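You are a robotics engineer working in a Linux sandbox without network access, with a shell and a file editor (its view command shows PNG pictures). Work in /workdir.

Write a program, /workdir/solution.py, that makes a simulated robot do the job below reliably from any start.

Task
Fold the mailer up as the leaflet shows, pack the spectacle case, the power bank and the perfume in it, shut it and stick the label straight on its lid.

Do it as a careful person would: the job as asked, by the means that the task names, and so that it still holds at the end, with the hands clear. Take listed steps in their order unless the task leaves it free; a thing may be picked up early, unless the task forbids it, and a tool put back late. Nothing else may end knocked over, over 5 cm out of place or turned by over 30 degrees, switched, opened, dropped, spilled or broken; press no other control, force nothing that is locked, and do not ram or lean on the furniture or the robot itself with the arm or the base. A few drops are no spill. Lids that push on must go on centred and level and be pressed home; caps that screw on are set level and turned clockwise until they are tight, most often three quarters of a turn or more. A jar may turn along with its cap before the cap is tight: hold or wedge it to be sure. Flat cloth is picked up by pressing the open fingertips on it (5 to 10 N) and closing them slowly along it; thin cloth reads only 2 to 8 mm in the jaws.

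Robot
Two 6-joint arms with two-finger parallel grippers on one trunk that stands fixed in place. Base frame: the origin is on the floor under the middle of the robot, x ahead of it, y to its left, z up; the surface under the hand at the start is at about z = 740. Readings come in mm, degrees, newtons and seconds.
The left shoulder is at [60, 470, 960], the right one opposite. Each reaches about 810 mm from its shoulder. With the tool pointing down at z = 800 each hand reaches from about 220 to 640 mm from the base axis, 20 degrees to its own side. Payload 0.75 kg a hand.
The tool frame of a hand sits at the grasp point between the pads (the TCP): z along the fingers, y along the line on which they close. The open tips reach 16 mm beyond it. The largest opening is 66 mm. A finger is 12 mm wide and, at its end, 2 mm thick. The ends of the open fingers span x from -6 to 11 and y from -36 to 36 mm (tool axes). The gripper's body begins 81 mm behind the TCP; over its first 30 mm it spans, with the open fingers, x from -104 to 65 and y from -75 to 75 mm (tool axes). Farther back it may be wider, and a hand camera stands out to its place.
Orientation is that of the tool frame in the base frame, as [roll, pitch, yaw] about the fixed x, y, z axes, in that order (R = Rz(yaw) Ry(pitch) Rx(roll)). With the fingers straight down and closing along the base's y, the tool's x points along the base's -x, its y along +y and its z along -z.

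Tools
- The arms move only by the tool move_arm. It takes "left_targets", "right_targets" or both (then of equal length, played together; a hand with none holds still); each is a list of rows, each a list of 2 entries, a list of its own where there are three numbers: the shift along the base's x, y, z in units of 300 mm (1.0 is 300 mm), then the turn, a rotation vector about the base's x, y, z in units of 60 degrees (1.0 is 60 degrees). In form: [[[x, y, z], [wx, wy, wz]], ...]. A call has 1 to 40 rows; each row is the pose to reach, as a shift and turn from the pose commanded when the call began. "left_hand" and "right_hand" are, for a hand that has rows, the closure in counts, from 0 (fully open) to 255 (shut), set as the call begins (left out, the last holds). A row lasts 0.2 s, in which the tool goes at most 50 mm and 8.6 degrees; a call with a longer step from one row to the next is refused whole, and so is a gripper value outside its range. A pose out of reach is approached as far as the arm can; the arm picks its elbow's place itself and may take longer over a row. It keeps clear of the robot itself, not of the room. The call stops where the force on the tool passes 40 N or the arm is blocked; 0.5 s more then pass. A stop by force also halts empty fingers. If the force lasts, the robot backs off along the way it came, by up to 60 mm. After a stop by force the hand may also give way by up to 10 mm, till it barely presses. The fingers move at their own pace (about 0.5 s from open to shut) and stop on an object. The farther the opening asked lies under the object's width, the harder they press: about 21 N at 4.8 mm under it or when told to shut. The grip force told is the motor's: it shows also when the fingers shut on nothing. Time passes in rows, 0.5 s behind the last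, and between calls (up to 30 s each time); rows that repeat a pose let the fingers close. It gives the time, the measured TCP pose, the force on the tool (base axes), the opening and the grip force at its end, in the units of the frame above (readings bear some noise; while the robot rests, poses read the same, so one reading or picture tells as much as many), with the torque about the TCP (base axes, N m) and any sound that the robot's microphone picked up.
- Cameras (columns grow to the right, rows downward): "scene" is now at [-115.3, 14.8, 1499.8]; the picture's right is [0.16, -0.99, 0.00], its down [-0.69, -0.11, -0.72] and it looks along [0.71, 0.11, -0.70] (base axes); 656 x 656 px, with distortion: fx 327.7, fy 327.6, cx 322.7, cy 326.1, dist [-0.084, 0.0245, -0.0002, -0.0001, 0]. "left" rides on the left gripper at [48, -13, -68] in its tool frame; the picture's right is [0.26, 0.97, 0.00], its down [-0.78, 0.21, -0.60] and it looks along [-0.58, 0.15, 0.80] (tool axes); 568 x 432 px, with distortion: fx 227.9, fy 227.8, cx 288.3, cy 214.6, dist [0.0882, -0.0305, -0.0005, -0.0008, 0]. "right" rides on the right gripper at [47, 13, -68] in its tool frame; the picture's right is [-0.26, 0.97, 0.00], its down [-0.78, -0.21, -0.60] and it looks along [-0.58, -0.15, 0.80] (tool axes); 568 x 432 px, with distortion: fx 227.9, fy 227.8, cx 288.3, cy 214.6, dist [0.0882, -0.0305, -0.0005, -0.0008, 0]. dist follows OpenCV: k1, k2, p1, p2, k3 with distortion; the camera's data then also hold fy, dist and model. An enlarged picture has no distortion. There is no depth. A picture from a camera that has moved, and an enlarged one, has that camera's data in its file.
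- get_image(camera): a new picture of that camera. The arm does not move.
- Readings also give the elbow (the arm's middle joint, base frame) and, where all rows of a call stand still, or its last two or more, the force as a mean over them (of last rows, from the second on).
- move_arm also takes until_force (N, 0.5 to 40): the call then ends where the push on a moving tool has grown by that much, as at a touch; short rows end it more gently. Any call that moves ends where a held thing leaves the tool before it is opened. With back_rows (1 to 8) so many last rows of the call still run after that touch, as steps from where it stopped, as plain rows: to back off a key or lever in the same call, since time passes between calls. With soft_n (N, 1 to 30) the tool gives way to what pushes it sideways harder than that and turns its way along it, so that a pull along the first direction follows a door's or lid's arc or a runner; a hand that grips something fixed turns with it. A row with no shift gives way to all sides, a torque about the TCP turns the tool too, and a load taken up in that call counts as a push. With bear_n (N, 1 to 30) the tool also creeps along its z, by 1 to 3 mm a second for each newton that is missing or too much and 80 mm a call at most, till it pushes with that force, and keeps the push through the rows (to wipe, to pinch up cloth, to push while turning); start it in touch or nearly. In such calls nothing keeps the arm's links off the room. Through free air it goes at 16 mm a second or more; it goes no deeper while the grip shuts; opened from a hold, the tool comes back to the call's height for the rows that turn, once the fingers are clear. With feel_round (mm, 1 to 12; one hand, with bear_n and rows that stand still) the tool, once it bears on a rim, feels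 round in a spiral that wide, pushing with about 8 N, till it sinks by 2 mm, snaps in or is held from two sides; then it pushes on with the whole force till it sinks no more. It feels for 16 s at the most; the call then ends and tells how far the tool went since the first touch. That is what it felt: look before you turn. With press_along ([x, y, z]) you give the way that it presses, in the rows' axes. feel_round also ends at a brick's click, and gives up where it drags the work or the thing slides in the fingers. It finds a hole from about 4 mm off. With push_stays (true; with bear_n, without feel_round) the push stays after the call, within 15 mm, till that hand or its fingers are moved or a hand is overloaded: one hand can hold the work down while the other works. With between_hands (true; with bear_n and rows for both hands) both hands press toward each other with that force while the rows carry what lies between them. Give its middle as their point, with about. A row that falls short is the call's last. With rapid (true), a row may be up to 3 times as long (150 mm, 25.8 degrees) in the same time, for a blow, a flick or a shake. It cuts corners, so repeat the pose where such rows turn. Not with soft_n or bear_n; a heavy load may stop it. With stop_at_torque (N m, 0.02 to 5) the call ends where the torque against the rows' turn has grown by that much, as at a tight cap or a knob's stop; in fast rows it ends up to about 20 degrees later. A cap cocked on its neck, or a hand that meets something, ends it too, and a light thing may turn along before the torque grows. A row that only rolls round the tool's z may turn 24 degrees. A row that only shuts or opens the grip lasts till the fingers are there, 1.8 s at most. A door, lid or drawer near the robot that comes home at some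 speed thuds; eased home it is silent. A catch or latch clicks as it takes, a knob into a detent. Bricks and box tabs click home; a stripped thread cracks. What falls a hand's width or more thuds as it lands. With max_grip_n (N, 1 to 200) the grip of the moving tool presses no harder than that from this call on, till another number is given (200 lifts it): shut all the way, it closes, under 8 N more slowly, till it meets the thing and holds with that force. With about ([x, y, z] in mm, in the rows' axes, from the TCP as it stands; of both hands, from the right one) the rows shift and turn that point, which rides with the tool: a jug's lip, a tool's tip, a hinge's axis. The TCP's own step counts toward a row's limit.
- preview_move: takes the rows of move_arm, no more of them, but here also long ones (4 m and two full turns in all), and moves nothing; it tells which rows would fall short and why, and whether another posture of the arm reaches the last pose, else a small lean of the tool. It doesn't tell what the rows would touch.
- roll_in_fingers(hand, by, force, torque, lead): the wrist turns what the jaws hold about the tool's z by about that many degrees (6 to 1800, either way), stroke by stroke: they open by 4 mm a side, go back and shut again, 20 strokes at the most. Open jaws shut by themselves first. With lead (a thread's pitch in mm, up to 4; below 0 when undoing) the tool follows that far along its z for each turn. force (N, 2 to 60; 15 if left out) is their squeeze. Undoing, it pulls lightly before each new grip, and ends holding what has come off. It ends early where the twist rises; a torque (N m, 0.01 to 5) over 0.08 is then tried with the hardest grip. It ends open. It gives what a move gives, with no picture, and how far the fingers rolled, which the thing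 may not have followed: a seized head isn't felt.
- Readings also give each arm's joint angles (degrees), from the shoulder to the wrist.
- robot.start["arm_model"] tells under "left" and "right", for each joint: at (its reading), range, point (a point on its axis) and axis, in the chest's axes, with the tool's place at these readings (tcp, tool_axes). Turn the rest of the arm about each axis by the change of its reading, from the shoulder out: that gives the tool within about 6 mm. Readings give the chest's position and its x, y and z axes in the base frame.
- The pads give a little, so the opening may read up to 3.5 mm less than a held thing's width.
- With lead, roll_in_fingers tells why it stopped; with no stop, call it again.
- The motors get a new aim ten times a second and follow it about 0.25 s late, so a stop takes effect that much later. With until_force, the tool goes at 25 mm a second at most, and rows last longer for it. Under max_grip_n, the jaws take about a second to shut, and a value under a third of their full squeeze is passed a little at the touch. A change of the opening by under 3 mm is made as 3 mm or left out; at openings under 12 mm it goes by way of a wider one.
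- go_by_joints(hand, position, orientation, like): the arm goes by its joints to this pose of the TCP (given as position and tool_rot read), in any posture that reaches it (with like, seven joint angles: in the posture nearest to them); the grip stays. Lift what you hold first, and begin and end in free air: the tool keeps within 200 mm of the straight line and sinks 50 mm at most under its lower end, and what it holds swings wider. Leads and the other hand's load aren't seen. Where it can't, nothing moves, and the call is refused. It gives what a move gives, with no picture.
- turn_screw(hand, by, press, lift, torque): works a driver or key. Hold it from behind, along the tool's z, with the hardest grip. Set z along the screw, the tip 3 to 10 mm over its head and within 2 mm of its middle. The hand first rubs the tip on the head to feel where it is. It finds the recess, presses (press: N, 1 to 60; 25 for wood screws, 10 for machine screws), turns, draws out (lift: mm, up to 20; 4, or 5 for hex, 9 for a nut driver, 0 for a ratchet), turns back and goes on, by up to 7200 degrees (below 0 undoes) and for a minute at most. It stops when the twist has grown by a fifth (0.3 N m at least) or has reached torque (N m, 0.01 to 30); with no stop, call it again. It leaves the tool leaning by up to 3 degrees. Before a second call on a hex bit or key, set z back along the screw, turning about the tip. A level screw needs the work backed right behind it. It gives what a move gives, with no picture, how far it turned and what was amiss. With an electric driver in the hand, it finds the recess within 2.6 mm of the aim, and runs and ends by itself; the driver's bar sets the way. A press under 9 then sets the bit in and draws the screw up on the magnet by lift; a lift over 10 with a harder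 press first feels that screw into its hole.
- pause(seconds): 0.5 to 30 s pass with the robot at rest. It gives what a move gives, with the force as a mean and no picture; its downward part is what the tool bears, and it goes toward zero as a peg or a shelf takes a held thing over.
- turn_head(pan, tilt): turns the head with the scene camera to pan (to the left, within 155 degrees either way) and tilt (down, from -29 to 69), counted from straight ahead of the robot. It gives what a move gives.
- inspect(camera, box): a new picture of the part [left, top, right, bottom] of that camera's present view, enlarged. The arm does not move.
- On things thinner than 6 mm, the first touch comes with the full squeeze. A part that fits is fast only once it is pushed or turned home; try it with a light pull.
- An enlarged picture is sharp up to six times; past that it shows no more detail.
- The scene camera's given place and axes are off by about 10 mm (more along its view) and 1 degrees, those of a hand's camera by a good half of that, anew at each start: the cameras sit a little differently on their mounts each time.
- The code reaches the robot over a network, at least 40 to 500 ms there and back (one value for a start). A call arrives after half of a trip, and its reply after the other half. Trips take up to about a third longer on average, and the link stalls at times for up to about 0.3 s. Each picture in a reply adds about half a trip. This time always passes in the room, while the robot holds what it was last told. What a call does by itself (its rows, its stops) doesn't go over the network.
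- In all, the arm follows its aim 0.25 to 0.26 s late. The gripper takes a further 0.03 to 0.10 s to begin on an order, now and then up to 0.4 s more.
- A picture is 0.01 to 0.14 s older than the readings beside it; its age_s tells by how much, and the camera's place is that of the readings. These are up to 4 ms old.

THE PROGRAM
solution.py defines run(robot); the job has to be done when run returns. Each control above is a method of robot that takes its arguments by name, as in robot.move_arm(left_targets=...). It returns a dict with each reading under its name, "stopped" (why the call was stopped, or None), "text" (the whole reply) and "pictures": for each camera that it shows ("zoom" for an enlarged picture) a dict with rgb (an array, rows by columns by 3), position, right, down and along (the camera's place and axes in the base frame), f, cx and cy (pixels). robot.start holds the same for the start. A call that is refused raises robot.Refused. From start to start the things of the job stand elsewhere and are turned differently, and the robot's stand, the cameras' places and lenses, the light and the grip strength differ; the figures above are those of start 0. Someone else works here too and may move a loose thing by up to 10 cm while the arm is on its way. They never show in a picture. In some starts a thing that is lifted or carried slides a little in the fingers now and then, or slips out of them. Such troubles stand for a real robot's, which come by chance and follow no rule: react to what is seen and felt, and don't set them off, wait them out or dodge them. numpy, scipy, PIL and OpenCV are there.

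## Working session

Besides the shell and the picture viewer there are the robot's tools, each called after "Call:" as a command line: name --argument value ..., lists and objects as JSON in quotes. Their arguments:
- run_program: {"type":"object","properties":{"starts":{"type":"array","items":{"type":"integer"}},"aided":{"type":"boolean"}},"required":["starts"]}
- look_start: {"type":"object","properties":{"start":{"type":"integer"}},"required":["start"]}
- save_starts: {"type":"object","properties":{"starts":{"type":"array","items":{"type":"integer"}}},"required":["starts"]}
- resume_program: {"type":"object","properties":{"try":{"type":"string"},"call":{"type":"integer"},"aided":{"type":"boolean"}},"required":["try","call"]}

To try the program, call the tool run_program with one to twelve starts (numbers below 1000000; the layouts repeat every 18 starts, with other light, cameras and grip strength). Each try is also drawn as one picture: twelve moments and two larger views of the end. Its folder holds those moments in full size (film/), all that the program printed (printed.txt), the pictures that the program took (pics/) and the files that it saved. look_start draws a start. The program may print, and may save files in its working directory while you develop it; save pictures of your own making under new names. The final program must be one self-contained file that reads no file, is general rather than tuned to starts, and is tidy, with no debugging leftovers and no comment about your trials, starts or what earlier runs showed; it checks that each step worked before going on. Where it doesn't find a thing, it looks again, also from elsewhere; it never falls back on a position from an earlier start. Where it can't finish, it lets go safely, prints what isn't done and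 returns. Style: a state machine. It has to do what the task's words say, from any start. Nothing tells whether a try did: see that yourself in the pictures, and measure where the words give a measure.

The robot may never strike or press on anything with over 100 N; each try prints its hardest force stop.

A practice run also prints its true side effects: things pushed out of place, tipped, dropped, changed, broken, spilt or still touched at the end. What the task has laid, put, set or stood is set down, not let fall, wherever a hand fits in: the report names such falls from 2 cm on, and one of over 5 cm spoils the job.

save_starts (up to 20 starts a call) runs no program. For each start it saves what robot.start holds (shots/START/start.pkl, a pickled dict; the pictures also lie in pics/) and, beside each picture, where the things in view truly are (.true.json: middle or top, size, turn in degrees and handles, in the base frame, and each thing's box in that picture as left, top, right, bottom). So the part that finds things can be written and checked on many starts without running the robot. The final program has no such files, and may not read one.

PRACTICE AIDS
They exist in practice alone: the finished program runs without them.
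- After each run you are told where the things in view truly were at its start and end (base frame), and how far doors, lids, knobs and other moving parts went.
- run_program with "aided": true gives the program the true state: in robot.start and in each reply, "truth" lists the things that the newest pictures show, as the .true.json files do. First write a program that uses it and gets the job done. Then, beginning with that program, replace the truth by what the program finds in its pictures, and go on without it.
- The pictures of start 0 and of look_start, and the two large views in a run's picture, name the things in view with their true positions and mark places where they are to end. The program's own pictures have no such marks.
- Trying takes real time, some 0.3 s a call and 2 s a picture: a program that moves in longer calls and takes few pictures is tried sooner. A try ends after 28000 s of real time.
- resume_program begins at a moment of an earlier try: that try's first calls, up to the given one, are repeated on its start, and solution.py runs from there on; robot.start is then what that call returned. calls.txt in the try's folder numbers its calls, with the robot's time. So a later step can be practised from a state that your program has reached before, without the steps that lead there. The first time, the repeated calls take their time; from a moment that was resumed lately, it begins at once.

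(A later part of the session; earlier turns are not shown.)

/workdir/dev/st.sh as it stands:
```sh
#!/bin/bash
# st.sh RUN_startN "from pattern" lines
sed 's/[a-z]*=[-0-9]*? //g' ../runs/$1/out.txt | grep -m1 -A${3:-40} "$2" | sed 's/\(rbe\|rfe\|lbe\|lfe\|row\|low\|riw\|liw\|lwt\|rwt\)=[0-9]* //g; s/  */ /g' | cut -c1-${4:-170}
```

View /workdir/pics/v.png

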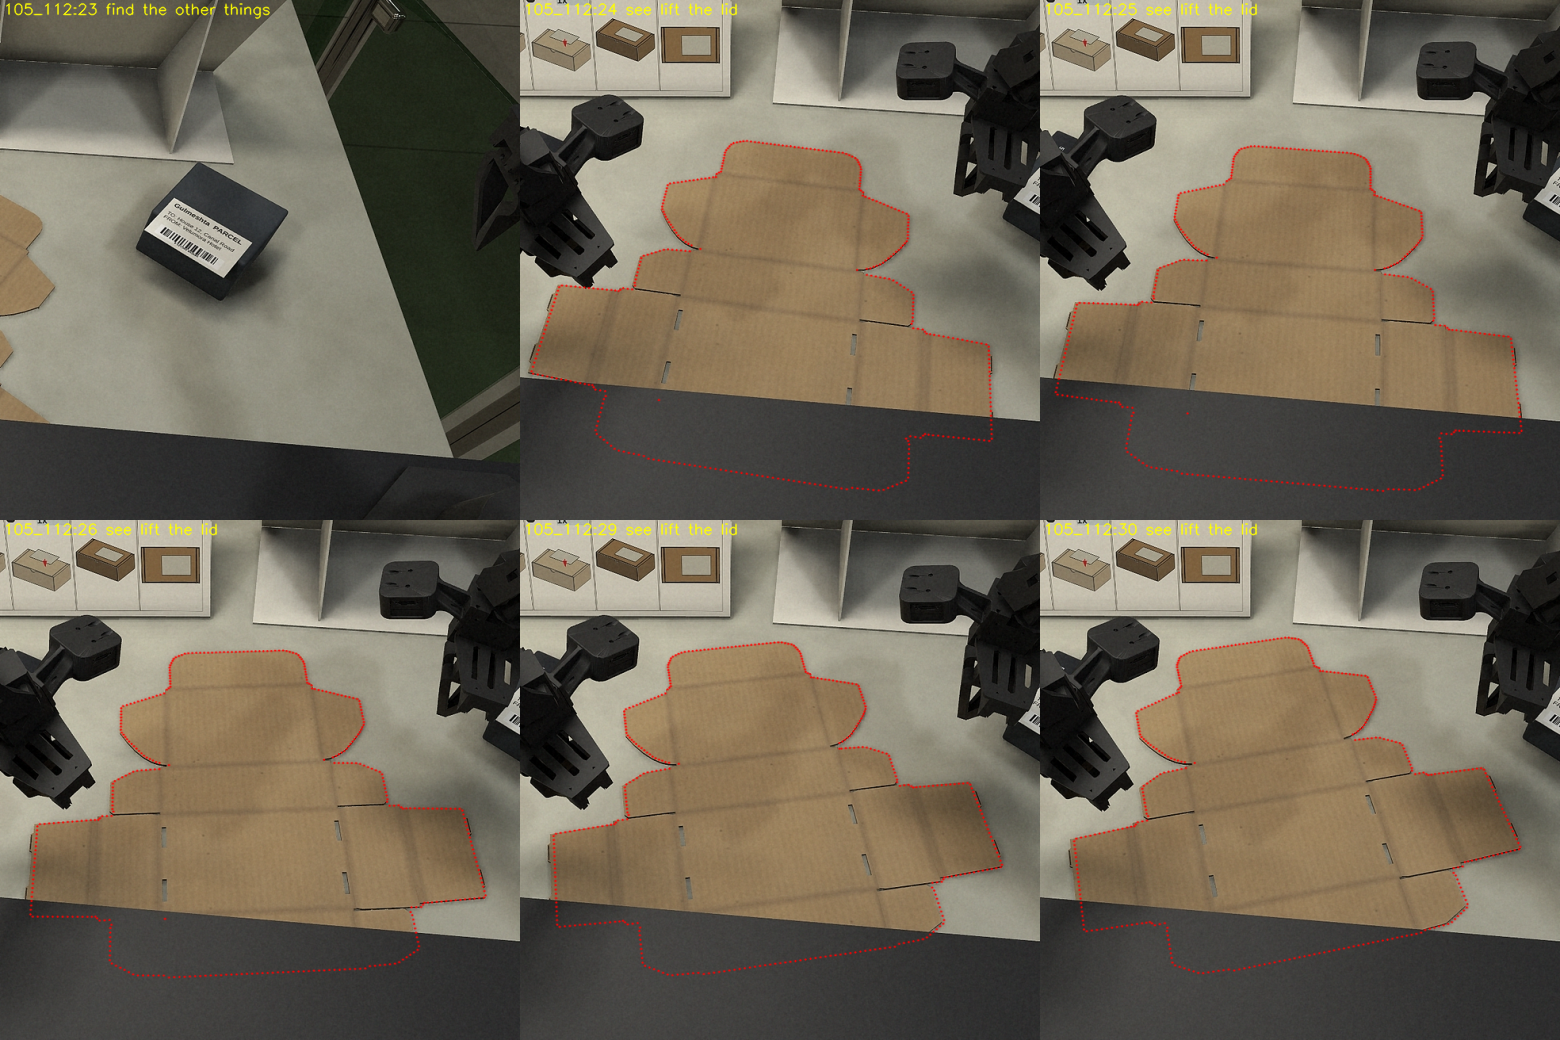

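```bash
cd /workdir/dev && sed -n '1,106p' fold.py; ./st.sh 105_start112 "calibrate" 30 220 | sed '/lift the lid/q'; grep -h "dragged" ../runs/105_*/out.txt | wc -l; for d in ../runs/105_* ../runs/104_*; do echo $(basename $d) $(grep -c dragged $d/out.txt) $(grep -c " pry " $d/out.txt); done
```

```text
# ---------------------------------------------------------------- folding

def curve(table):
    """The function that joins the points of a table by straight lines."""
    return lambda x: np.interp(x, list(table), list(table.values()))


def arc(start, end, step=8.0):
    return np.linspace(start, end, int(abs(end - start) / step) + 2)


class Crease:
    """A point on a crease, with the way out along the unfolded panel, that panel's inner normal and the crease's length."""

    def __init__(self, origin, out, length, up=UP):
        self.origin, self.out, self.length, self.up = vec(*origin), vec(*out), length, vec(*up)

    def turn(self, angle):
        return rot(np.cross(self.out, self.up) * angle)

    def point(self, angle, radius, behind=0.0):
        """A point of the folded panel, or this far behind its middle plane."""
        return self.origin + self.turn(angle) @ (self.out * radius - self.up * behind)

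    def carry(self, angle, point):
        return self.origin + (point - self.origin) @ self.turn(angle).T

    def polar(self, point):
        """The angle and the radius at which a point lies."""
        out, up = (point - self.origin) @ self.out, (point - self.origin) @ self.up
        return vec(np.degrees(np.arctan2(up, out)), np.hypot(out, up))

    def force(self, angle, radius, inward=0.0):
        """The force that folds the panel on, together with one toward the crease."""
        return self.turn(angle) @ (self.up * self.length * (0.5 + angle / 140) / radius - self.out * inward)

    def fork(self, lean, side=1):
        """Tool axes for an open gripper whose working finger is the outer one; its tip leans toward the crease."""
        return self.turn(-lean) @ axes(-self.up, self.out * side)


def back(y):
    return Crease((59, y, CARD / 2), (1, 0, 0), 190)


def front(y):
    return Crease((-59, y, CARD / 2), (-1, 0, 0), 190)


def flank(x):
    return Crease((x, 98, CARD / 2), (0, 1, 0), 120)


def lid(y=0.0):
    return Crease((60, y, RIM), UP, 173, up=(-1, 0, 0))


EAR_SEATED = 92.0               # the back wall's angle when its ears stand on the base
RIM = 64.4                      # the height of the mailer's walls
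INNER = FINGER * [1, -1, 1]     # the tip of the other finger
PAD = vec(0, 0, 6)


class Folder(Setup):
    """Folds the blank up."""

    def __init__(self, robot):
        super().__init__(robot)
        self.left, self.right = self.hands = [Hand(self, name) for name in HANDS]
        self.holding = dict.fromkeys(HANDS)     # the part of the mailer that each hand has hold of

    def drag(self, goal):
        """Slides the mailer to a place with a hand on each side flap."""
        rig, start = self.rig, self.box
        R, spot = leaning(-60, 12), vec(40 if self.angles["back"] < 10 else 24, 140, CARD + 2)

        def both(point, force=0.0, **options):
            rig.move({hand.name: [hand.pose(point, R)] for hand in self.hands},
                     push=dict.fromkeys(HANDS, -force * UP), **options)

        rig.move({hand.name: rig.by_joints(hand.name, hand.pose(spot + vec(0, 30, 90), R)) for hand in self.hands},
                 grip=dict.fromkeys(HANDS, SHUT))
        both(spot + UP * 6)
        both(spot, 6, step=4)
        by = vec(*(goal.origin - start.origin)[:2], goal.angle - start.angle)
        paths = {name: [] for name in HANDS}
        for share in np.linspace(0.25, 1, 4):
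            self.box = start.changed(by * [share, min(1, 2 * share), share])
            for hand in self.hands:
                paths[hand.name].append(hand.pose(spot, R))
        rig.move(paths, step=10, push={name: -7 * UP + 5 * unit(paths[name][-1][0] - self.arms[name].aim[0])
                                       for name in HANDS})
        both(spot, 4)
        say('   dragged', *[hand.where() for hand in self.hands])
        rig.move({hand.name: [hand.pose(hand.where() + vec(-4, 0, 10), R)] for hand in self.hands}, step=6)
        both(spot + vec(-5, 50, 100))

    def clear(self, *hands):
        """Takes hands out of the scene camera's way."""
        def aside(s):
            return pose_at(vec(self.box.origin[0] - 20, s * 300, 900), leaning(-90 * s, 20, -90 * s))

        self.rig.move({hand.name: self.rig.by_joints(hand.name, aside(SIDE[hand.name])) for hand in hands or self.hands})

## 1 calibrate 9.1 
cal [1.5 0.9 1.3 1.2 1.1 1.4 0.8 0.8 0.6 2.3 1. 1.2 1.3 0.9 1.5 3.4 0.7 0.5]
cal [1.5 0.9 1.3 1.2 1.1 1.4 0.8 0.8 0.6 2.3 1. 1.2 1.3 0.9 1.5 3.4 0.7 0.5]
## checkpoint 2 50 120.5
## 2 find the other things 120.5 
 seek power bank None 0.9 [490.6 291.3 740. ] 157.0
 seek perfume None 1.0 [410.8 382.1 740. ] 143.8
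 seek spectacle case None 0.9 [263.5 374.2 740. ] 134.0
 label None 0.9 [ 437. -298. 815.3] -40
 stand back wall [315. 0. 740.] 27.0
 stand front wall [414. 15. 740.] 17.3
 stand left side [390. -10. 740.] 15.3
 stand right flap [390. 125. 740.] 30.8
 stand right roll [390. 75. 740.] 41.7
 stand packing [364. 55. 740.] 93.7
## checkpoint 3 60 129.2
## 3 lift the lid 129.2 
54
105_start110 5 4
105_start112 8 5
105_start116 3 4
105_start117 4 4
105_start118 5 7
105_start123 5 5
105_start124 4 6
105_start125 4 3
105_start126 5 3
105_start127 5 4
105_start128 4 4
105_start129 2 4
104_start110 4 4
104_start111 5 4
104_start112 8 6
104_start113 2 2
104_start114 5 4
104_start115 2 2
104_start116 4 4
104_start117 4 4
104_start118 5 7
104_start119 2 2
104_start120 4 4
104_start121 2 2
```

```bash
cd /workdir/dev && sed -n '169,240p' fold.py; for s in 118 124 123 127; do echo "== $s"; grep -E "^##|pry|see .*(lift|lid|front)" ../runs/105_start$s/out.txt | sed -n '/lift the lid/,/raise the front/p' | grep -v checkpoint | cut -c1-250; done
```

```text
        hand.go(*map(stop, arc(start, end)), offset=finger, step=radius(end) / 7, rest=1, braced=0.7,
                push=[crease.force(t, radius(t), np.interp(t, (25, 50), (inward, 0))) for t in arc(start, end)])
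        self.mark('swept', hand, finger)
        return stop

    # The back wall

    def lift_lid(self):
        self.right.hold(100, 55, leaning(-70, 40, 165), force=20)
        self.pry(self.left, Crease((122, 110, CARD / 2), (1, 0, 0), 173), 100.6, 10, 40, 20, side=-1)
        self.right.let_go(40)
        self.mark('lid', self.left, INNER)

    def raise_back_wall(self):
        hand, crease = self.left, back(102)
        turn, pitch, lean = curve({15: 20, 50: 0}), curve({35: 40, 110: 10}), curve({5: 8, 45: 37})
        self.right.hold(-30, -5, leaning(-82, 40, 165), force=16)
        stop = self.sweep(hand, crease, 0, 120, curve({0: 146, 32: 133, 75: 103}),
                          lambda t: Rz(turn(t)) @ Ry(pitch(t)) @ leaning(-90, lean(t), 180), 0, 24)
        hand.go(*map(stop, arc(120, 40, 14)[1:]), offset=INNER, step=30, braced=0.7)
        self.rig.shift(hand.name, self.box.way(15, 70, 5))
        self.right.let_go()

    # The front wall

    def wall_grip(self):
        """The stop at which a hand pinches the upright front wall."""
        return front(43).point(90, 22), leaning(-90, 24, 180)

    def hold_base(self):
        if self.holding["right"] != "base":
            self.right.hold(40, 50, leaning(-96, 31, -135), force=20)
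            self.holding["right"] = "base"

    def lift_front_wall(self):
        self.hold_base()
        self.pry(self.left, front(-25), 62.5, 12, 35, side=-1)

    def raise_front_wall(self):
        hand, crease = self.left, front(22)
        R = crease.turn(-20) @ leaning(-90, 15)
        self.hold_base()
        stop = self.sweep(hand, crease, 25 if self.angles["front"] > 50 else 0, 140,
                          curve({0: 57, 30: 52, 64: 48, 140: 48, 170: 52}), lambda t: R, 4, 12)
        for t, force in ((152, 12), (160, 17), (163, 20), (165, 23), (166, 26)):
            hand.go(stop(t), offset=INNER, step=5, push=-force * UP, rest=1)
            self.mark('pressed', hand, INNER)
            if np.linalg.norm(hand.arm.force) > (27 if t > 160 else 33):
                break
        hand.go(*map(stop, arc(160, 75, 16)), offset=INNER, step=14, braced=0.7)
        hand.rise(130)
        self.right.let_go(130)
        self.holding["right"] = None

    def take_front_wall(self, hand):
        """Pinches the front wall and presses it down; if the other hand had it, that one lets go."""
        point, R = self.wall_grip()
        if self.holding[hand.name] != "front":
            hand.travel((point - R[:, 2] * 70, R), (point, R), grip=30)
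            hand.settle()
            self.rig.grip(hand.name, SHUT)
            self.holding[hand.name] = "front"
        hand.go((point, R), push=-14 * UP)
        for other in self.hands:
            if other is not hand and self.holding[other.name] == "front":
                self.leave_front_wall(other)

    def leave_front_wall(self, hand):
        point, R = self.wall_grip()
        hand.go((point, R))
        hand.go((point, R), grip=48, rest=2)
        hand.go((point + vec(0, 10, 60), R), (point + vec(0, 40, 130), R))
== 118
## 3 lift the lid 97.1 
   see 24 [311.2   3.2  22.8] [14.2  3.2  0.6] 0.004 lid=-0/-0? tilt 0
   pry 2.0/7.2 2.1/0.2 2.0/-0.5 2.1/-1.6 2.2/-1.8 4.0/-1.8 9.0/-1.8 14.2/-2.9 17.1/-3.0 21.8/-40.6
   see 26 [309.   -2.6  24.4] [14.   3.4  0.5] 0.003 lid=0/0 tilt 0
   see 27 [315.2  -2.7  21. ] [14.2  3.3  0.5] 0.004 lid=-0/0? tilt 0
   pry 2.0/6.4 1.8/4.3 1.9/0.1 1.9/0.1 1.8/-1.3 1.9/-1.4 1.9/-1.4 5.5/-3.8 7.9/-5.0 11.1/-4.9 16.8/-5.1 19.9/-5.3 24.4/-35.1
   see 29 [311.8 -10.1  23.2] [13.8  3.9  0.3] 0.004 lid=0/0 tilt 0
   pry 2.1/8.3 1.8/-0.5 1.8/-1.5 1.8/-1.3 1.8/-3.2 3.7/-3.1 6.0/-3.3 11.8/-3.5 16.3/-4.2 18.1/-5.1 22.2/-5.3 25.9/-5.2 28.6/-5.8 32.7/-5.8 36.6/-6.3 40.2/-6.3 45.7/-6.8
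   see 31 [309.5 -18.5  26. ] [14.5  3.5  0.5] 0.003 lid=5/5 tilt 0
   see 32 [311.7  -0.2  21.5] [13.7  3.8  0.4] 0.004 lid=6/5? tilt 0
## 4 raise the back wall 257.5 llw=1? lid=5?
## 5 lift the front wall 303.8 bw=44? llw=11 lid=9?
   pry -2.1/6.2 -1.7/-0.6 -1.9/-0.5 -1.9/-0.4 -1.7/-0.4 1.3/-0.3 5.9/-0.3 9.5/-0.4 12.1/-0.4 21.3/-34.8
   see 38 [412.7  11.5  -0.6] [12.7  4.5  0.4] 0.009 front=0/0 back=38/39 tilt 0
   pry -1.9/7.7 -1.4/-0.1 -1.4/-0.2 -1.6/-0.1 -1.3/-0.2 1.3/0.0 5.6/0.0 9.0/-0.2 17.2/-40.4
   see 40 [414.   12.4  -1.4] [13.   4.4  0.4] 0.010 front=0/0 back=39/39 tilt 0
   pry -1.6/8.5 -1.6/3.6 -1.5/-0.0 -1.5/-0.2 -1.7/0.1 -1.6/0.1 1.1/-0.0 6.7/0.1 10.5/0.1 13.1/0.1 16.0/-0.2 22.1/-25.6
   see 42 [414.6  12.8  -2. ] [12.6  4.8  0.4] 0.010 front=2/2 back=38/39 tilt 0
   pry -1.7/8.2 -1.7/-0.3 -1.6/-0.4 -1.3/-0.5 -1.0/-0.5 2.5/-0.5 8.1/-0.4 10.3/-0.7 13.5/-0.6 17.2/-0.5 21.7/-0.4 25.1/-0.8 30.8/-0.7 35.3/-0.8
   see 44 [415.5  13.5  -2.5] [12.5  4.5  0.4] 0.013 front=14/15 back=38/39 tilt 0
## 6 raise the front wall 411.3 bw=39 fw=15 llw=11? lid=8
== 124
## 3 lift the lid 110.7 
   see 24 [318.5  -0.7  21. ] [ 5.5  0.3 -0.1] 0.002 lid=-0/-0? tilt 0
   pry 2.0/8.3 2.1/2.9 1.8/-0.9 1.8/-0.9 1.7/-1.6 1.8/-2.0 3.0/-2.5 7.8/-3.0 12.1/-3.4 15.5/-4.1 18.2/-4.5 22.6/-4.6 24.9/-5.4 31.1/-38.6
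   see 26 [315.7  -6.8  23. ] [4.7 0.2 0.1] 0.004 lid=-0/0 tilt 0
   pry 1.7/6.7 1.8/1.3 1.9/-2.4 2.0/-4.2 2.0/-4.3 1.9/-5.7 2.0/-6.0 4.5/-6.2 10.2/-6.7 13.2/-7.4 15.8/-8.9 20.0/-10.0 22.4/-10.3 27.2/-10.4 30.4/-10.6 32.0/-11.1 36.1/-11.0 40.5/-11.2 45.0/-11.1
   see 28 [312.2 -18.   26.5] [ 5.2  1.  -0. ] 0.003 lid=5/6 tilt 0
   see 29 [308.8  -1.   23. ] [ 4.8 -0.  -0. ] 0.002 lid=6/6? tilt 0
## 4 raise the back wall 236.1 llw=1 lid=6?
## 5 lift the front wall 285.4 bw=46? llw=10 lid=10?
   pry -1.2/7.5 -1.0/-0.5 -1.2/-1.5 -1.1/-1.6 -0.2/-1.7 0.2/-1.6 2.6/-1.3 6.6/-1.4 9.9/-1.4 14.2/-1.1 19.9/-28.0
   see 35 [411.3  14.1  -2.4] [4.3 1.1 0. ] 0.006 front=1/0 back=38/40 tilt 0
   pry -0.9/7.9 -1.2/0.3 -1.2/0.1 -1.1/-0.0 0.4/-0.0 1.4/-0.3 6.3/-0.2 9.4/-0.5 12.8/-0.9 21.9/-21.9
   see 37 [413.   15.1  -3.4] [4.  1.1 0. ] 0.005 front=1/0 back=38/40 tilt 0
   pry -1.3/8.4 -1.0/3.6 -1.0/-0.2 -1.1/-0.3 -0.7/-0.4 1.4/-0.5 2.3/-0.4 5.7/-0.9 9.5/-1.0 13.9/-0.7 16.0/-0.8 20.5/-0.6 24.7/-0.5 29.5/-0.2 35.5/-24.3
   see 39 [414.2  16.2  -4.1] [4.2 1.2 0.2] 0.006 front=8/9 back=39/40 tilt 0
   pry -1.1/8.6 -0.9/4.6 -1.1/0.1 -1.0/-3.2 -1.0/-3.5 0.1/-3.6 0.4/-3.5 3.3/-3.9 7.3/-4.1 9.7/-4.2 12.9/-4.4 17.1/-4.9 20.9/-5.2 24.6/-5.3 28.2/-5.5 31.8/-6.1 35.6/-6.2
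   see 41 [414.3  16.5  -4.3] [3.3 1.5 0.2] 0.006 front=21/21 back=39/40 tilt 0
## 6 raise the front wall 422.4 bw=40 fw=21 llw=10? lid=8
== 123
## 3 lift the lid 106.5 
   see 24 [299.6  -0.2   9.1] [-4.4 -1.2  0.3] 0.006 lid=-0/-0? tilt 0
   see 25 [307.4  -2.5  17.5] [-3.6 -1.5  0.3] 0.006 lid=-1/-0? tilt 0
   pry 2.9/7.4 3.1/-0.3 2.9/-1.9 2.9/-3.2 2.8/-3.5 3.0/-4.0 3.0/-4.1 3.4/-5.7 9.0/-6.0 12.8/-5.8 15.7/-5.9 20.2/-6.2 23.2/-6.6 25.4/-7.1 28.3/-7.4 33.3/-42.0
   see 27 [303.1 -12.6  20.7] [-3.9 -1.6  0.6] 0.004 lid=-1/0 tilt 0
   see 28 [312.2  -1.4  19.9] [-3.8 -1.4  0.3] 0.005 lid=-1/0? tilt 0
   pry 2.4/7.5 3.0/2.0 2.4/0.2 2.4/-1.2 2.3/-1.3 3.8/-2.5 4.0/-2.5 2.7/-3.0 5.3/-5.4 7.9/-5.5 11.4/-5.4 13.9/-6.6 16.8/-6.6 20.7/-6.5 28.2/-30.6
   see 30 [309.8 -11.   22.7] [-3.2 -1.   0.2] 0.004 lid=-0/0 tilt 0
   pry 2.6/8.3 2.7/0.2 2.6/-0.6 2.8/-3.0 3.5/-3.4 5.7/-4.9 11.1/-5.0 14.2/-5.0 16.6/-6.0 20.4/-5.9 24.4/-5.7 28.0/-6.2 31.1/-6.5 34.9/-6.5 40.7/-6.2 43.3/-7.5
   see 32 [307.2 -21.5  26.1] [-2.8 -1.5  0.6] 0.002 lid=4/5 tilt 0
   see 33 [313.   -3.4  20.7] [-4.  -1.4  0.4] 0.005 lid=5/5? tilt 0
## 4 raise the back wall 303.9 llw=1? lid=5?
## 5 lift the front wall 352.9 bw=46? llw=9 lid=8?
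   pry 1.9/7.1 2.1/2.1 2.4/0.4 2.4/0.3 3.5/0.1 3.6/0.2 6.6/0.2 9.9/0.6 11.2/0.4 15.6/0.7 19.7/0.9 24.5/1.1 31.6/1.0 34.9/1.2 39.3/-24.0
   see 38 [411.1   0.4   0.5] [-5.9  0.4  0.1] 0.010 front=8/9 back=39/41 tilt 0
   pry 1.7/8.2 2.1/5.1 2.3/-2.4 2.4/-3.1 3.3/-3.3 5.6/-3.5 5.9/-3.4 9.6/-3.8 14.9/-4.3 16.9/-4.2 22.0/-4.7 25.2/-4.8 30.7/-5.5 32.8/-5.6 36.1/-5.7 38.7/-6.0
   see 40 [411.5   0.4   0.4] [-5.5  1.4  0.7] 0.010 front=20/21 back=38/41 tilt 0
## 6 raise the front wall 429.1 bw=41 fw=21 llw=9? lid=7
== 127
## 3 lift the lid 98.9 
   see 24 [310.9   5.4   7.8] [ 3.9 -6.6 -0.7] 0.007 lid=-1/-0? tilt 0
   see 25 [313.6  -1.7  18.5] [ 4.6 -7.7 -0.7] 0.005 lid=-1/-0? tilt 0
   pry 2.9/7.3 2.6/-2.0 2.6/-2.1 2.5/-3.1 2.5/-3.5 3.3/-5.0 6.3/-5.3 11.8/-6.0 14.2/-5.9 17.6/-5.6 21.0/-5.8 25.1/-6.5 28.0/-7.8 33.4/-36.0
   see 27 [309.8 -10.3  21.3] [ 4.8 -7.3 -0.7] 0.004 lid=-1/0 tilt 0
   pry 2.6/6.5 2.7/-1.1 2.5/-2.7 2.5/-2.5 2.7/-4.0 2.6/-4.5 3.5/-6.1 9.2/-6.0 11.5/-6.9 16.6/-6.6 18.9/-7.0 22.9/-7.1 26.3/-7.2 29.3/-6.9 33.4/-7.1 38.1/-7.0 41.2/-7.0 45.9/-7.0
   see 29 [307.2 -18.3  23.7] [ 5.2 -7.3 -0.7] 0.003 lid=4/5 tilt 0
   see 30 [312.2  -0.7  20.1] [ 5.2 -7.7 -0.7] 0.004 lid=4/5? tilt 0
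## 4 raise the back wall 214.8 llw=1? lid=5?
## 5 lift the front wall 258.3 bw=45? llw=7 lid=9?
   pry 2.1/7.7 2.2/3.0 2.2/3.0 1.9/2.8 2.0/2.9 5.3/2.9 9.8/2.9 13.5/3.2 16.3/3.0 20.4/3.2 23.9/3.1 26.4/3.0 31.4/3.0 40.9/-21.9
   see 36 [412.2  32.8  -1.9] [ 3.2 -7.2 -0.6] 0.007 front=7/8 back=39/40 tilt 0
   pry 2.0/8.1 1.9/0.2 1.9/0.1 2.6/-0.0 4.0/-0.2 7.7/-0.5 12.8/-1.0 17.6/-1.4 21.1/-1.6 23.9/-1.9 26.1/-2.0 32.9/-2.9 35.3/-3.0 42.1/-3.8
   see 38 [412.3  33.2  -2. ] [ 3.3 -6.8 -0.7] 0.007 front=22/22 back=38/40 tilt 0
## 6 raise the front wall 334.3 bw=40 fw=22 llw=7? lid=8
```

```bash
cd /workdir/dev && cat pack.py; grep -H "Could not pack\|Could not peel\|Could not lay\|Could not press" ../runs/{07[6-9],08?,09?,10?}_*/printed.txt | cut -c9-150
```

```text
# ---------------------------------------------------------------- packing

# Each of the goods: its colour, its size and the radius of its edges; the middle of its underside in the mailer and its
# axes there; and the ways to hold it (which way round the hand is, and its pitch along the thing), which all keep the
# hand off the lid.
Good = namedtuple("Good", "name colour size rounding slot axes holds")
GOODS = (Good("power bank", "black", vec(85, 50, 20), 3, vec(3, 28, CARD), np.eye(3), ((-1, 21), (-1, 15))),
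         Good("perfume", "green", vec(75, 34, 26), 0.5, vec(2, -36, CARD), np.eye(3), ((-1, 21), (-1, 15))),
         Good("spectacle case", "red", vec(135, 48, 26), 7, vec(-6, 0, CARD + 26), Ry(-8) @ Rx(-3) @ Rz(-90),
              ((1, 8), (-1, 8))))

DEPTH = 14      # how far the fingertips reach below the top of a thing
# The hand as boxes in the tool's axes: lower and upper fingers, rail, motor, camera and wrist.
HAND_PARTS = np.array([((-18, -48, -50), (18, 48, -17)), ((-31, -61, -70), (31, 61, -50)),
                       ((-35, -78, -105), (35, 78, -70)), ((-104, -25, -135), (-35, 25, -85)),
                       ((35, -25, -85), (65, 25, -60)), ((-38, -38, -215), (38, 38, -105))], float)
HAND_CORNERS = np.array([corner for part in HAND_PARTS for corner in product(*part.T)])


def hold_axes(side, pitch):
    return Ry(-pitch) @ axes(-UP, vec(0, side, 0))


def off_points(pose, points):
    """By how much a hand at this pose clears some points."""
    local = (points - pose[0]) @ pose[1]
    return np.maximum(HAND_PARTS[:, None, 0] - local, local - HAND_PARTS[:, None, 1]).max(2).min()


def off_platform(pose):
    """By how much a hand at this pose clears the robot's platform."""
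    return (pose[0] + HAND_CORNERS @ pose[1].T - [PLATFORM[0], 0, PLATFORM[1]])[:, ::2].max(1).min()


class Packer(Folder):
    """Puts the goods into the mailer with the left hand."""

    def __init__(self, robot):
        super().__init__(robot)
        self.taken = {}     # for a hand that carries a thing, the pose at which it took it

    def seek_good(self, good):
        """The place of one of the goods on the table."""
        def on_table(x, y):
            return 150 < x < 750 and -100 < y < 750 and (np.abs(self.box.local(vec(x, y, TABLE))[:2]) > (75, 105)).any()

        for view in self.views("left", vec(390, 410, TABLE), 300):
            score, place = find_block(view, good, on_table)
            say('   seek', good.name, view.hand, round(score, 2), place and place.origin, place and place.angle)
            if score > 0.6:
                return fit_block(view, place, good, (8, 5, 3))
        raise Trouble(f"the {good.name} is not in sight")

    def off_mailer(self, poses):
        """By how much a hand clears the mailer at these poses."""
        points = Shape(self.box, self.angles).points()
        return min(off_points(pose, points) for pose in poses)

    def slot_pose(self, good, side, pitch):
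        """The pose of the hand that holds a thing in its slot."""
        return pose_at(self.box.at(good.slot + good.axes[:, 2] * (good.size[2] - DEPTH)),
                       self.box.R @ good.axes @ hold_axes(side, pitch))

    def plan_grasp(self, good, place):
        """The poses at which the hand takes a thing and sets it down."""
        arm, best = self.arms["left"], (0.0, None)
        for half_turn, (side, pitch), lean in product((0, 180), good.holds, (0, 9, -9, 18, -18)):
            take = pose_at(place.at(0, 0, good.size[2] - DEPTH),
                           Rz(place.angle + half_turn) @ Rx(lean) @ hold_axes(side, pitch))
            put = self.slot_pose(good, side, pitch)
            room = min(arm.room(p + UP * up, R) for p, R in (take, put) for up in (0, 90))
            if room > 4 and off_platform(take) > 3 and OPEN / 2 * abs(take[1][2, 1]) < good.size[2] - DEPTH:
                free = self.off_mailer([(take[0] + UP * up, take[1]) for up in (0, 45, 90, 130)])
                score = (100 + min(room, 20) + pitch - 2 * abs(lean) + 3 * min(free - 20, 0)
                         - np.linalg.norm(rotvec(take[1] @ arm.aim[1].T)) / 30)
                best = max(best, (score, (take, put)), key=lambda pair: pair[0])
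        require(best[1], f"no grasp reaches the {good.name}")
        return best[1]

    def sight_good(self, good, last):
        """The place of a thing at or near its last one, by the hand's camera or else by the scene camera."""
        for camera in (("left",), ("scene", last.origin, 220)):
            view = self.rig.look(*camera)
            score, rough = find_block(view, good, lambda x, y: np.linalg.norm(vec(x, y, TABLE) - last.origin) < 140)
            say('   sight', camera[0], round(score, 2))
            if score > 0.65:
                return fit_block(view, rough, good, (12, 8, 5, 4))
        raise Trouble(f"the {good.name} is not where it was")

    def draw_out(self, good, place):
        """Slides a thing away from the platform with the fingertips pressed on it."""
        rig, (p, R) = self.rig, pose_at(place.at(0, 0, good.size[2]), Ry(10) @ DOWN)
        rig.go("left", *self.way_round((p + UP * 130, R)), (p + UP * 10, R), grip=SHUT)
        rig.go("left", (p, R), step=4, push=-6 * UP)
        self.mark('drawing', self.left)
        rig.shift("left", vec(290 - place.origin[0], 0, 0), step=8, push=(3, 0, -6))
        rig.shift("left", UP * 6, step=6)
        rig.shift("left", UP * 124)

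    def close_in(self, good):
        """Comes down over a thing, following it by the hand's camera. Gives its place."""
        rig, place, distance = self.rig, self.seek_good(good), 130
        if place.origin[0] < PLATFORM[0] + 64:
            self.draw_out(good, place)
            place = self.seek_good(good)
        for _ in range(6):
            p, R = self.plan_grasp(good, place)[0]
            rig.go("left", *self.way_round((p + UP * distance, R)), grip=OPEN)
            before, place = place, self.sight_good(good, place)
            say('   fit', distance, place.origin - before.origin, wrap(place.angle - before.angle, 180))
            if distance == 40 and place.near(before, 8, 6, 180):
                return place
            distance = 40 if place.near(before, 25, 15, 180) else 130
        raise Trouble(f"the {good.name} does not lie still")

    def way_round(self, pose):
        """Poses on the left hand's way to a pose that keep it off the mailer's lid."""
        rig, arm = self.rig, self.arms["left"]
        start, low, ways = arm.aim, min(arm.aim[0][2], pose[0][2]), []
        for vias in ([], [(vec(310, 310, low + 20), pose[1])],
                     [(start[0] + vec(0, 70, 20), start[1]), (vec(310, 380, low + 20), pose[1])]):
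            way = [start]
            with suppress(Trouble):
                for stop in (*vias, pose):
                    way += [raised(step, low) for step in rig.by_joints("left", stop, way[-1])]
                ways.append((min(self.off_mailer(way), 20), way[1:]))
        require(ways, "the left hand does not reach")
        return max(ways, key=lambda pair: pair[0])[1]

    def take_good(self, good):
        """Takes a thing off the table. Gives the pose at which to set it down."""
        rig, arm = self.rig, self.arms["left"]
        (p, R), put = self.plan_grasp(good, self.close_in(good))
        rig.go("left", *self.way_round((p + UP * 40, R)), (p + UP * 24, R))
        rig.settle("left")
        for height in (10, 5, 0):
            rig.go("left", (p + UP * height, R), step=5)
            say('   down', rig.miss("left"), arm.force)
            require(rig.miss("left")[2] > -2.5 or arm.force[2] < 12, f"a finger came down on the {good.name}")
        rig.grip("left", SHUT, rest=6, max_grip_n=9)
        self.mark('gripped', self.left)
        require(np.abs(arm.gap - good.size[1:]).min() < 5, f"the {good.name} is not between the fingers")
        self.taken["left"] = p, R
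        rig.go("left", (p + UP * 90, R), step=15, carrying=True)
        require(np.abs(arm.gap - good.size[1:]).min() < 5, f"the {good.name} has slipped out of the fingers")
        return put

    def set_down(self, hand, pose):
        """Lowers what a hand carries from just above its place, and lets go of it."""
        rig, (p, R) = self.rig, pose
        rig.go(hand, (p + UP * 8, R), step=12, carrying=True)
        rig.settle(hand)
        rig.go(hand, (p - UP * 2, R), step=4, push=-2 * UP)
        self.mark('set', self.left)
        rig.go(hand, pose, grip=self.arms[hand].gap + 9, rest=2, max_grip_n=200)
        self.taken.pop(hand, None)

    def way_in(self, good, put):
        """The poses by which the hand comes from beside the mailer to above a slot."""
        rim = put[0] + UP * (70 - good.slot[2]) + self.box.way(-0.5 * good.slot[2], 0, 0)
        return [(rim + self.box.way(by), put[1]) for by in ((-50, 170, 18), (-22, 12, 18), (0, 0, 5))]

    def put_good(self, good, put):
        beside, *way = self.way_in(good, put)
        self.rig.go("left", *self.way_round(beside), *way, step=25, carrying=True)
        self.rig.settle("left")
        self.mark('over', self.left)
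        self.set_down("left", put)
        self.rig.go("left", *self.way_in(good, put)[::-1], step=25)

    def put_back(self, hand):
        """Sets what a hand still carries down where it took it."""
        pose = self.taken[hand]
        self.rig.go(hand, *self.rig.over(hand, pose, TABLE + 150), step=25)
        self.set_down(hand, pose)
        self.rig.shift(hand, UP * 100)

    def check_packed(self, good):
        """Checks by sight that a thing is in the mailer. Gives how far to the left of its slot it lies."""
        self.park("left")
        corners = good.slot + (CORNERS * (good.size + [16, 16, 0])) @ good.axes.T
        self.covers[good.name] = corners
        view = self.see("lid").view
        opening = filled(view, self.box.at(CORNERS * [115, 179, 0] + UP * RIM))
        shown = coloured(view, good.colour) & opening
        share = shown.sum() / (filled(view, self.box.at(corners)) & opening).sum()
        say('   packed', round(share, 2))
        require(share > 0.15, f"the {good.name} is not in the mailer")
        seen = view.on_level(np.argwhere(shown)[:, ::-1], TABLE + good.slot[2] + good.size[2] - 5)
        return np.percentile(self.box.local(seen)[:, 1], (1, 99)).mean() - good.slot[1]

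    def shift_packed(self, good, put, by):
        """Takes hold of a thing that lies this far to the left of its slot, and moves it there."""
        rig, (p, R) = self.rig, put
        aside = p + self.box.way(0, by, 0)
        beside, *way = self.way_in(good, (aside, R))
        rig.go("left", *self.way_round(beside), *way, grip=good.size[1] + 14)
        rig.settle("left")
        rig.go("left", (aside + UP * 8, R), (aside, R), step=8)
        rig.grip("left", SHUT, rest=6, max_grip_n=9)
        rig.go("left", (aside + UP * 4, R), (p + UP * 4, R), step=4)
        self.set_down("left", put)
        rig.go("left", *self.way_in(good, put)[::-1], step=25)
101_start104/printed.txt:Could not lay the label: the label is not in the hand.
101_start104/printed.txt:Could not lay the label: the label is not in the hand.
101_start104/printed.txt:Could not lay the label: the label is not in the hand.
104_start111/printed.txt:Could not pack the power bank: stopped in row 6 (left hand): the held thing left the tool; the commanded pose is now 
104_start111/printed.txt:Could not pack the perfume: stopped in row 6 (left hand): the held thing left the tool; the commanded pose is now the
104_start116/printed.txt:Could not lay the label: the label is not in the hand.
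104_start116/printed.txt:Could not lay the label: the label is not in the hand.
105_start112/printed.txt:Could not pack the power bank: stopped in row 6 (left hand): the held thing left the tool; the commanded pose is now 
105_start112/printed.txt:Could not pack the spectacle case: stopped in row 6 (left hand): the held thing left the tool; the commanded pose is 
```

```bash
cd /workdir/dev && for s in 110 112 116 117 118 123 124 125 126 128 129; do echo "$s $(grep -E '^ +down l' ../runs/105_start$s/out.txt | sed 's/ *down l//; s/ g .*//; s/  */ /g' | tr '\n' '|')"; done; grep -n "covers" *.py | grep -v "^e[0-9]\|^t[0-9]"; sed -n '/def see/,/def expect/p' job0.py; sed -n '/def expect/,+16p' job0.py
```

```text
110  [-10.3 215.2 10.7] F [ 0.4 1.2 -2.6]| [-26.8 -18. 81.9] F [ 4.5 -3. 0. ]| [-30.5 -18.3 69.9] F [ 1.1 -2.3 3.4]| [-30.2 -18.4 65.3] F [-2.2 5.8 16.9]| [-29.8 -18.4 65.3] F [-3.2 6.2 25. ]|
112  [ -7.6 216.2 12.1] F [ 1.3 0.5 -3. ]| [-29. -21.5 80.7] F [ 4.2 -4.3 0.6]| [-33.2 -21.3 69.2] F [-0.1 2.2 2.5]| [-32.5 -21.4 66.3] F [-1.9 5.1 18.3]| [-32.4 -21.4 66.2] F [-5.4 7.4 29.9]|
116  [ -8.7 213.5 10.6] F [ 0.6 0.5 -4. ]| [-28.1 -16.1 83. ] F [ 3.2 -3.2 -0.8]| [-30.1 -16.4 71.7] F [1.5 0. 3.3]| [-31.9 -16.5 65.6] F [-0.5 4.5 15.9]| [-31.7 -16.5 65.5] F [-0.4 4.3 21.4]|
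117  [ -8.3 214.3 10. ] F [ 0. 0.9 -3.4]| [-30. -19.1 84.8] F [ 4.2 -3.7 0.7]| [-32.6 -18.8 72.5] F [1.7 0.7 3.2]| [-34.8 -18.2 62.5] F [ 0.7 -0.5 6.8]| [-34.4 -18.1 62.3] F [-1.6 2.9 17.7]|
118  [ -9.2 214.1 12.4] F [ 1. -0.1 -3. ]| [-23.9 -24. 92.7] F [ 4.6 -5.4 0.4]| [-27.6 -23.7 80.6] F [ 1.1 -0.5 3.4]| [-29.8 -23.1 69.9] F [ 2.5 -0.3 2.2]| [-31.9 -21.1 63.2] F [1.3 0. 8.1]|
123  [ -8. 212.3 10.8] F [ 0.9 1. -3.9]| [-29.3 -17.4 82.5] F [ 3.6 -4.1 -0.6]| [-32.4 -17.7 70.3] F [ 0.3 -2.2 3.1]| [-32.6 -17.6 65.1] F [-2.1 4.6 14.2]| [-32.2 -17.6 65. ] F [-3.9 6.6 22. ]|
124  [ -8.2 217.1 12.7] F [ 0.4 0.1 -2.6]| [-28.3 -20.9 83.6] F [ 3.5 -4.7 0.3]| [-32.7 -20.6 71.9] F [ 1.7 -0.6 2.6]| [-33.8 -20.3 63.1] F [-0.1 1.8 8.6]| [-33.4 -20.3 63.1] F [-0.9 2.3 17.7]|
125  [ -7.5 211.6 8.2] F [ 0.1 -0.1 -3.4]| [-27.7 -17.4 83.4] F [ 3.5 -3.9 -0.5]| [-30.8 -16.8 71.6] F [ 2.3 -1.3 2.5]| [-31.9 -16.2 65.1] F [ 0.6 2.3 10.9]| [-31.8 -16.3 64.8] F [-1.3 3.8 17.5]|
126  [ -9.1 215.3 12. ] F [ 1.2 0.9 -3. ]| [-26.5 -18. 82.4] F [ 4.1 -3.6 -0.7]| [-28.6 -17.7 69.8] F [ 1.4 -0. 2.3]| [-30.2 -17.1 63.2] F [ 0.8 2.6 11.4]| [-29.8 -17.2 63.1] F [-0.7 3. 19.7]|
128  [ -7.9 214.3 11.7] F [ 2.7 0.5 -3.1]| [-29.2 -20.4 80.5] F [ 3.3 -3.6 0.2]| [-33.4 -21.2 68.6] F [ 1.4 -1.4 2.9]| [-32.9 -21.2 66.2] F [-3.7 6.8 17.9]| [-32.7 -21.2 66.3] F [-3.3 8. 29.2]|
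129  [ -7.6 215.6 9.2] F [ 0.3 0.9 -3.2]| [-27.6 -17.3 84.8] F [ 3.4 -4.2 0.5]| [-30.7 -17.5 72.8] F [ 1.7 -0.1 3.4]| [-31.5 -16.9 66.3] F [-1.5 5.2 12.6]| [-31. -16.9 66.2] F [-2.3 5.8 24.1]|
job0.py:19:        self.covers = {}        # the corners, in the mailer's axes, of what lies in it or on it
job0.py:103:            seen = Evidence(view, [self.box.at(corners) for corners in self.covers.values()])
label.py:212:        self.covers["label"] = LABEL_SPOT + CORNERS * [90, 125, 0]
pack.py:184:        self.covers[good.name] = corners
shape.py:74:        """The mask of the pixels that the mailer covers, in a picture that is smaller by a scale."""
shape.py:101:    def __init__(self, view, covers=()):
shape.py:110:        self.known = (hidden == 0) & (card | (light > 0.2)) & open_view(view) & ~filled(view, *covers)
shape.py:114:        within &= ~filled(view, *covers)
    def see(self, *creases):
        """Measures where the mailer is and how the named creases stand. Gives what the picture shows."""
        shape = Shape(self.box, self.angles)
        for margin in (50, 150):
            points = shape.points()
            low, high = points.min(0), points.max(0)
            view = self.rig.look("scene", (low + high) / 2, max(180, (high - low).max() / 2) + margin)
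            seen = Evidence(view, [self.box.at(corners) for corners in self.covers.values()])
            shape = seen.measure(shape, creases)
            self.seen(shape, creases, seen.misfit(shape))
            if seen.misfit(shape) < 0.1:
                self.box, self.angles = shape.place, shape.angles
                return seen
        raise Trouble("the mailer does not look as it should")

    def expect(self, limits, *creases):
    def expect(self, limits, *creases):
        """Checks by sight that creases stand within limits, and measures others along with them."""
        self.angles.update({name: np.mean(limit) for name, limit in limits.items()})
        self.see(*creases, *limits)
        for name, (low, high) in limits.items():
            if not low <= self.angles[name] <= high:
                raise Trouble(f"the {name} crease stands at {self.angles[name]:.0f} degrees")
```

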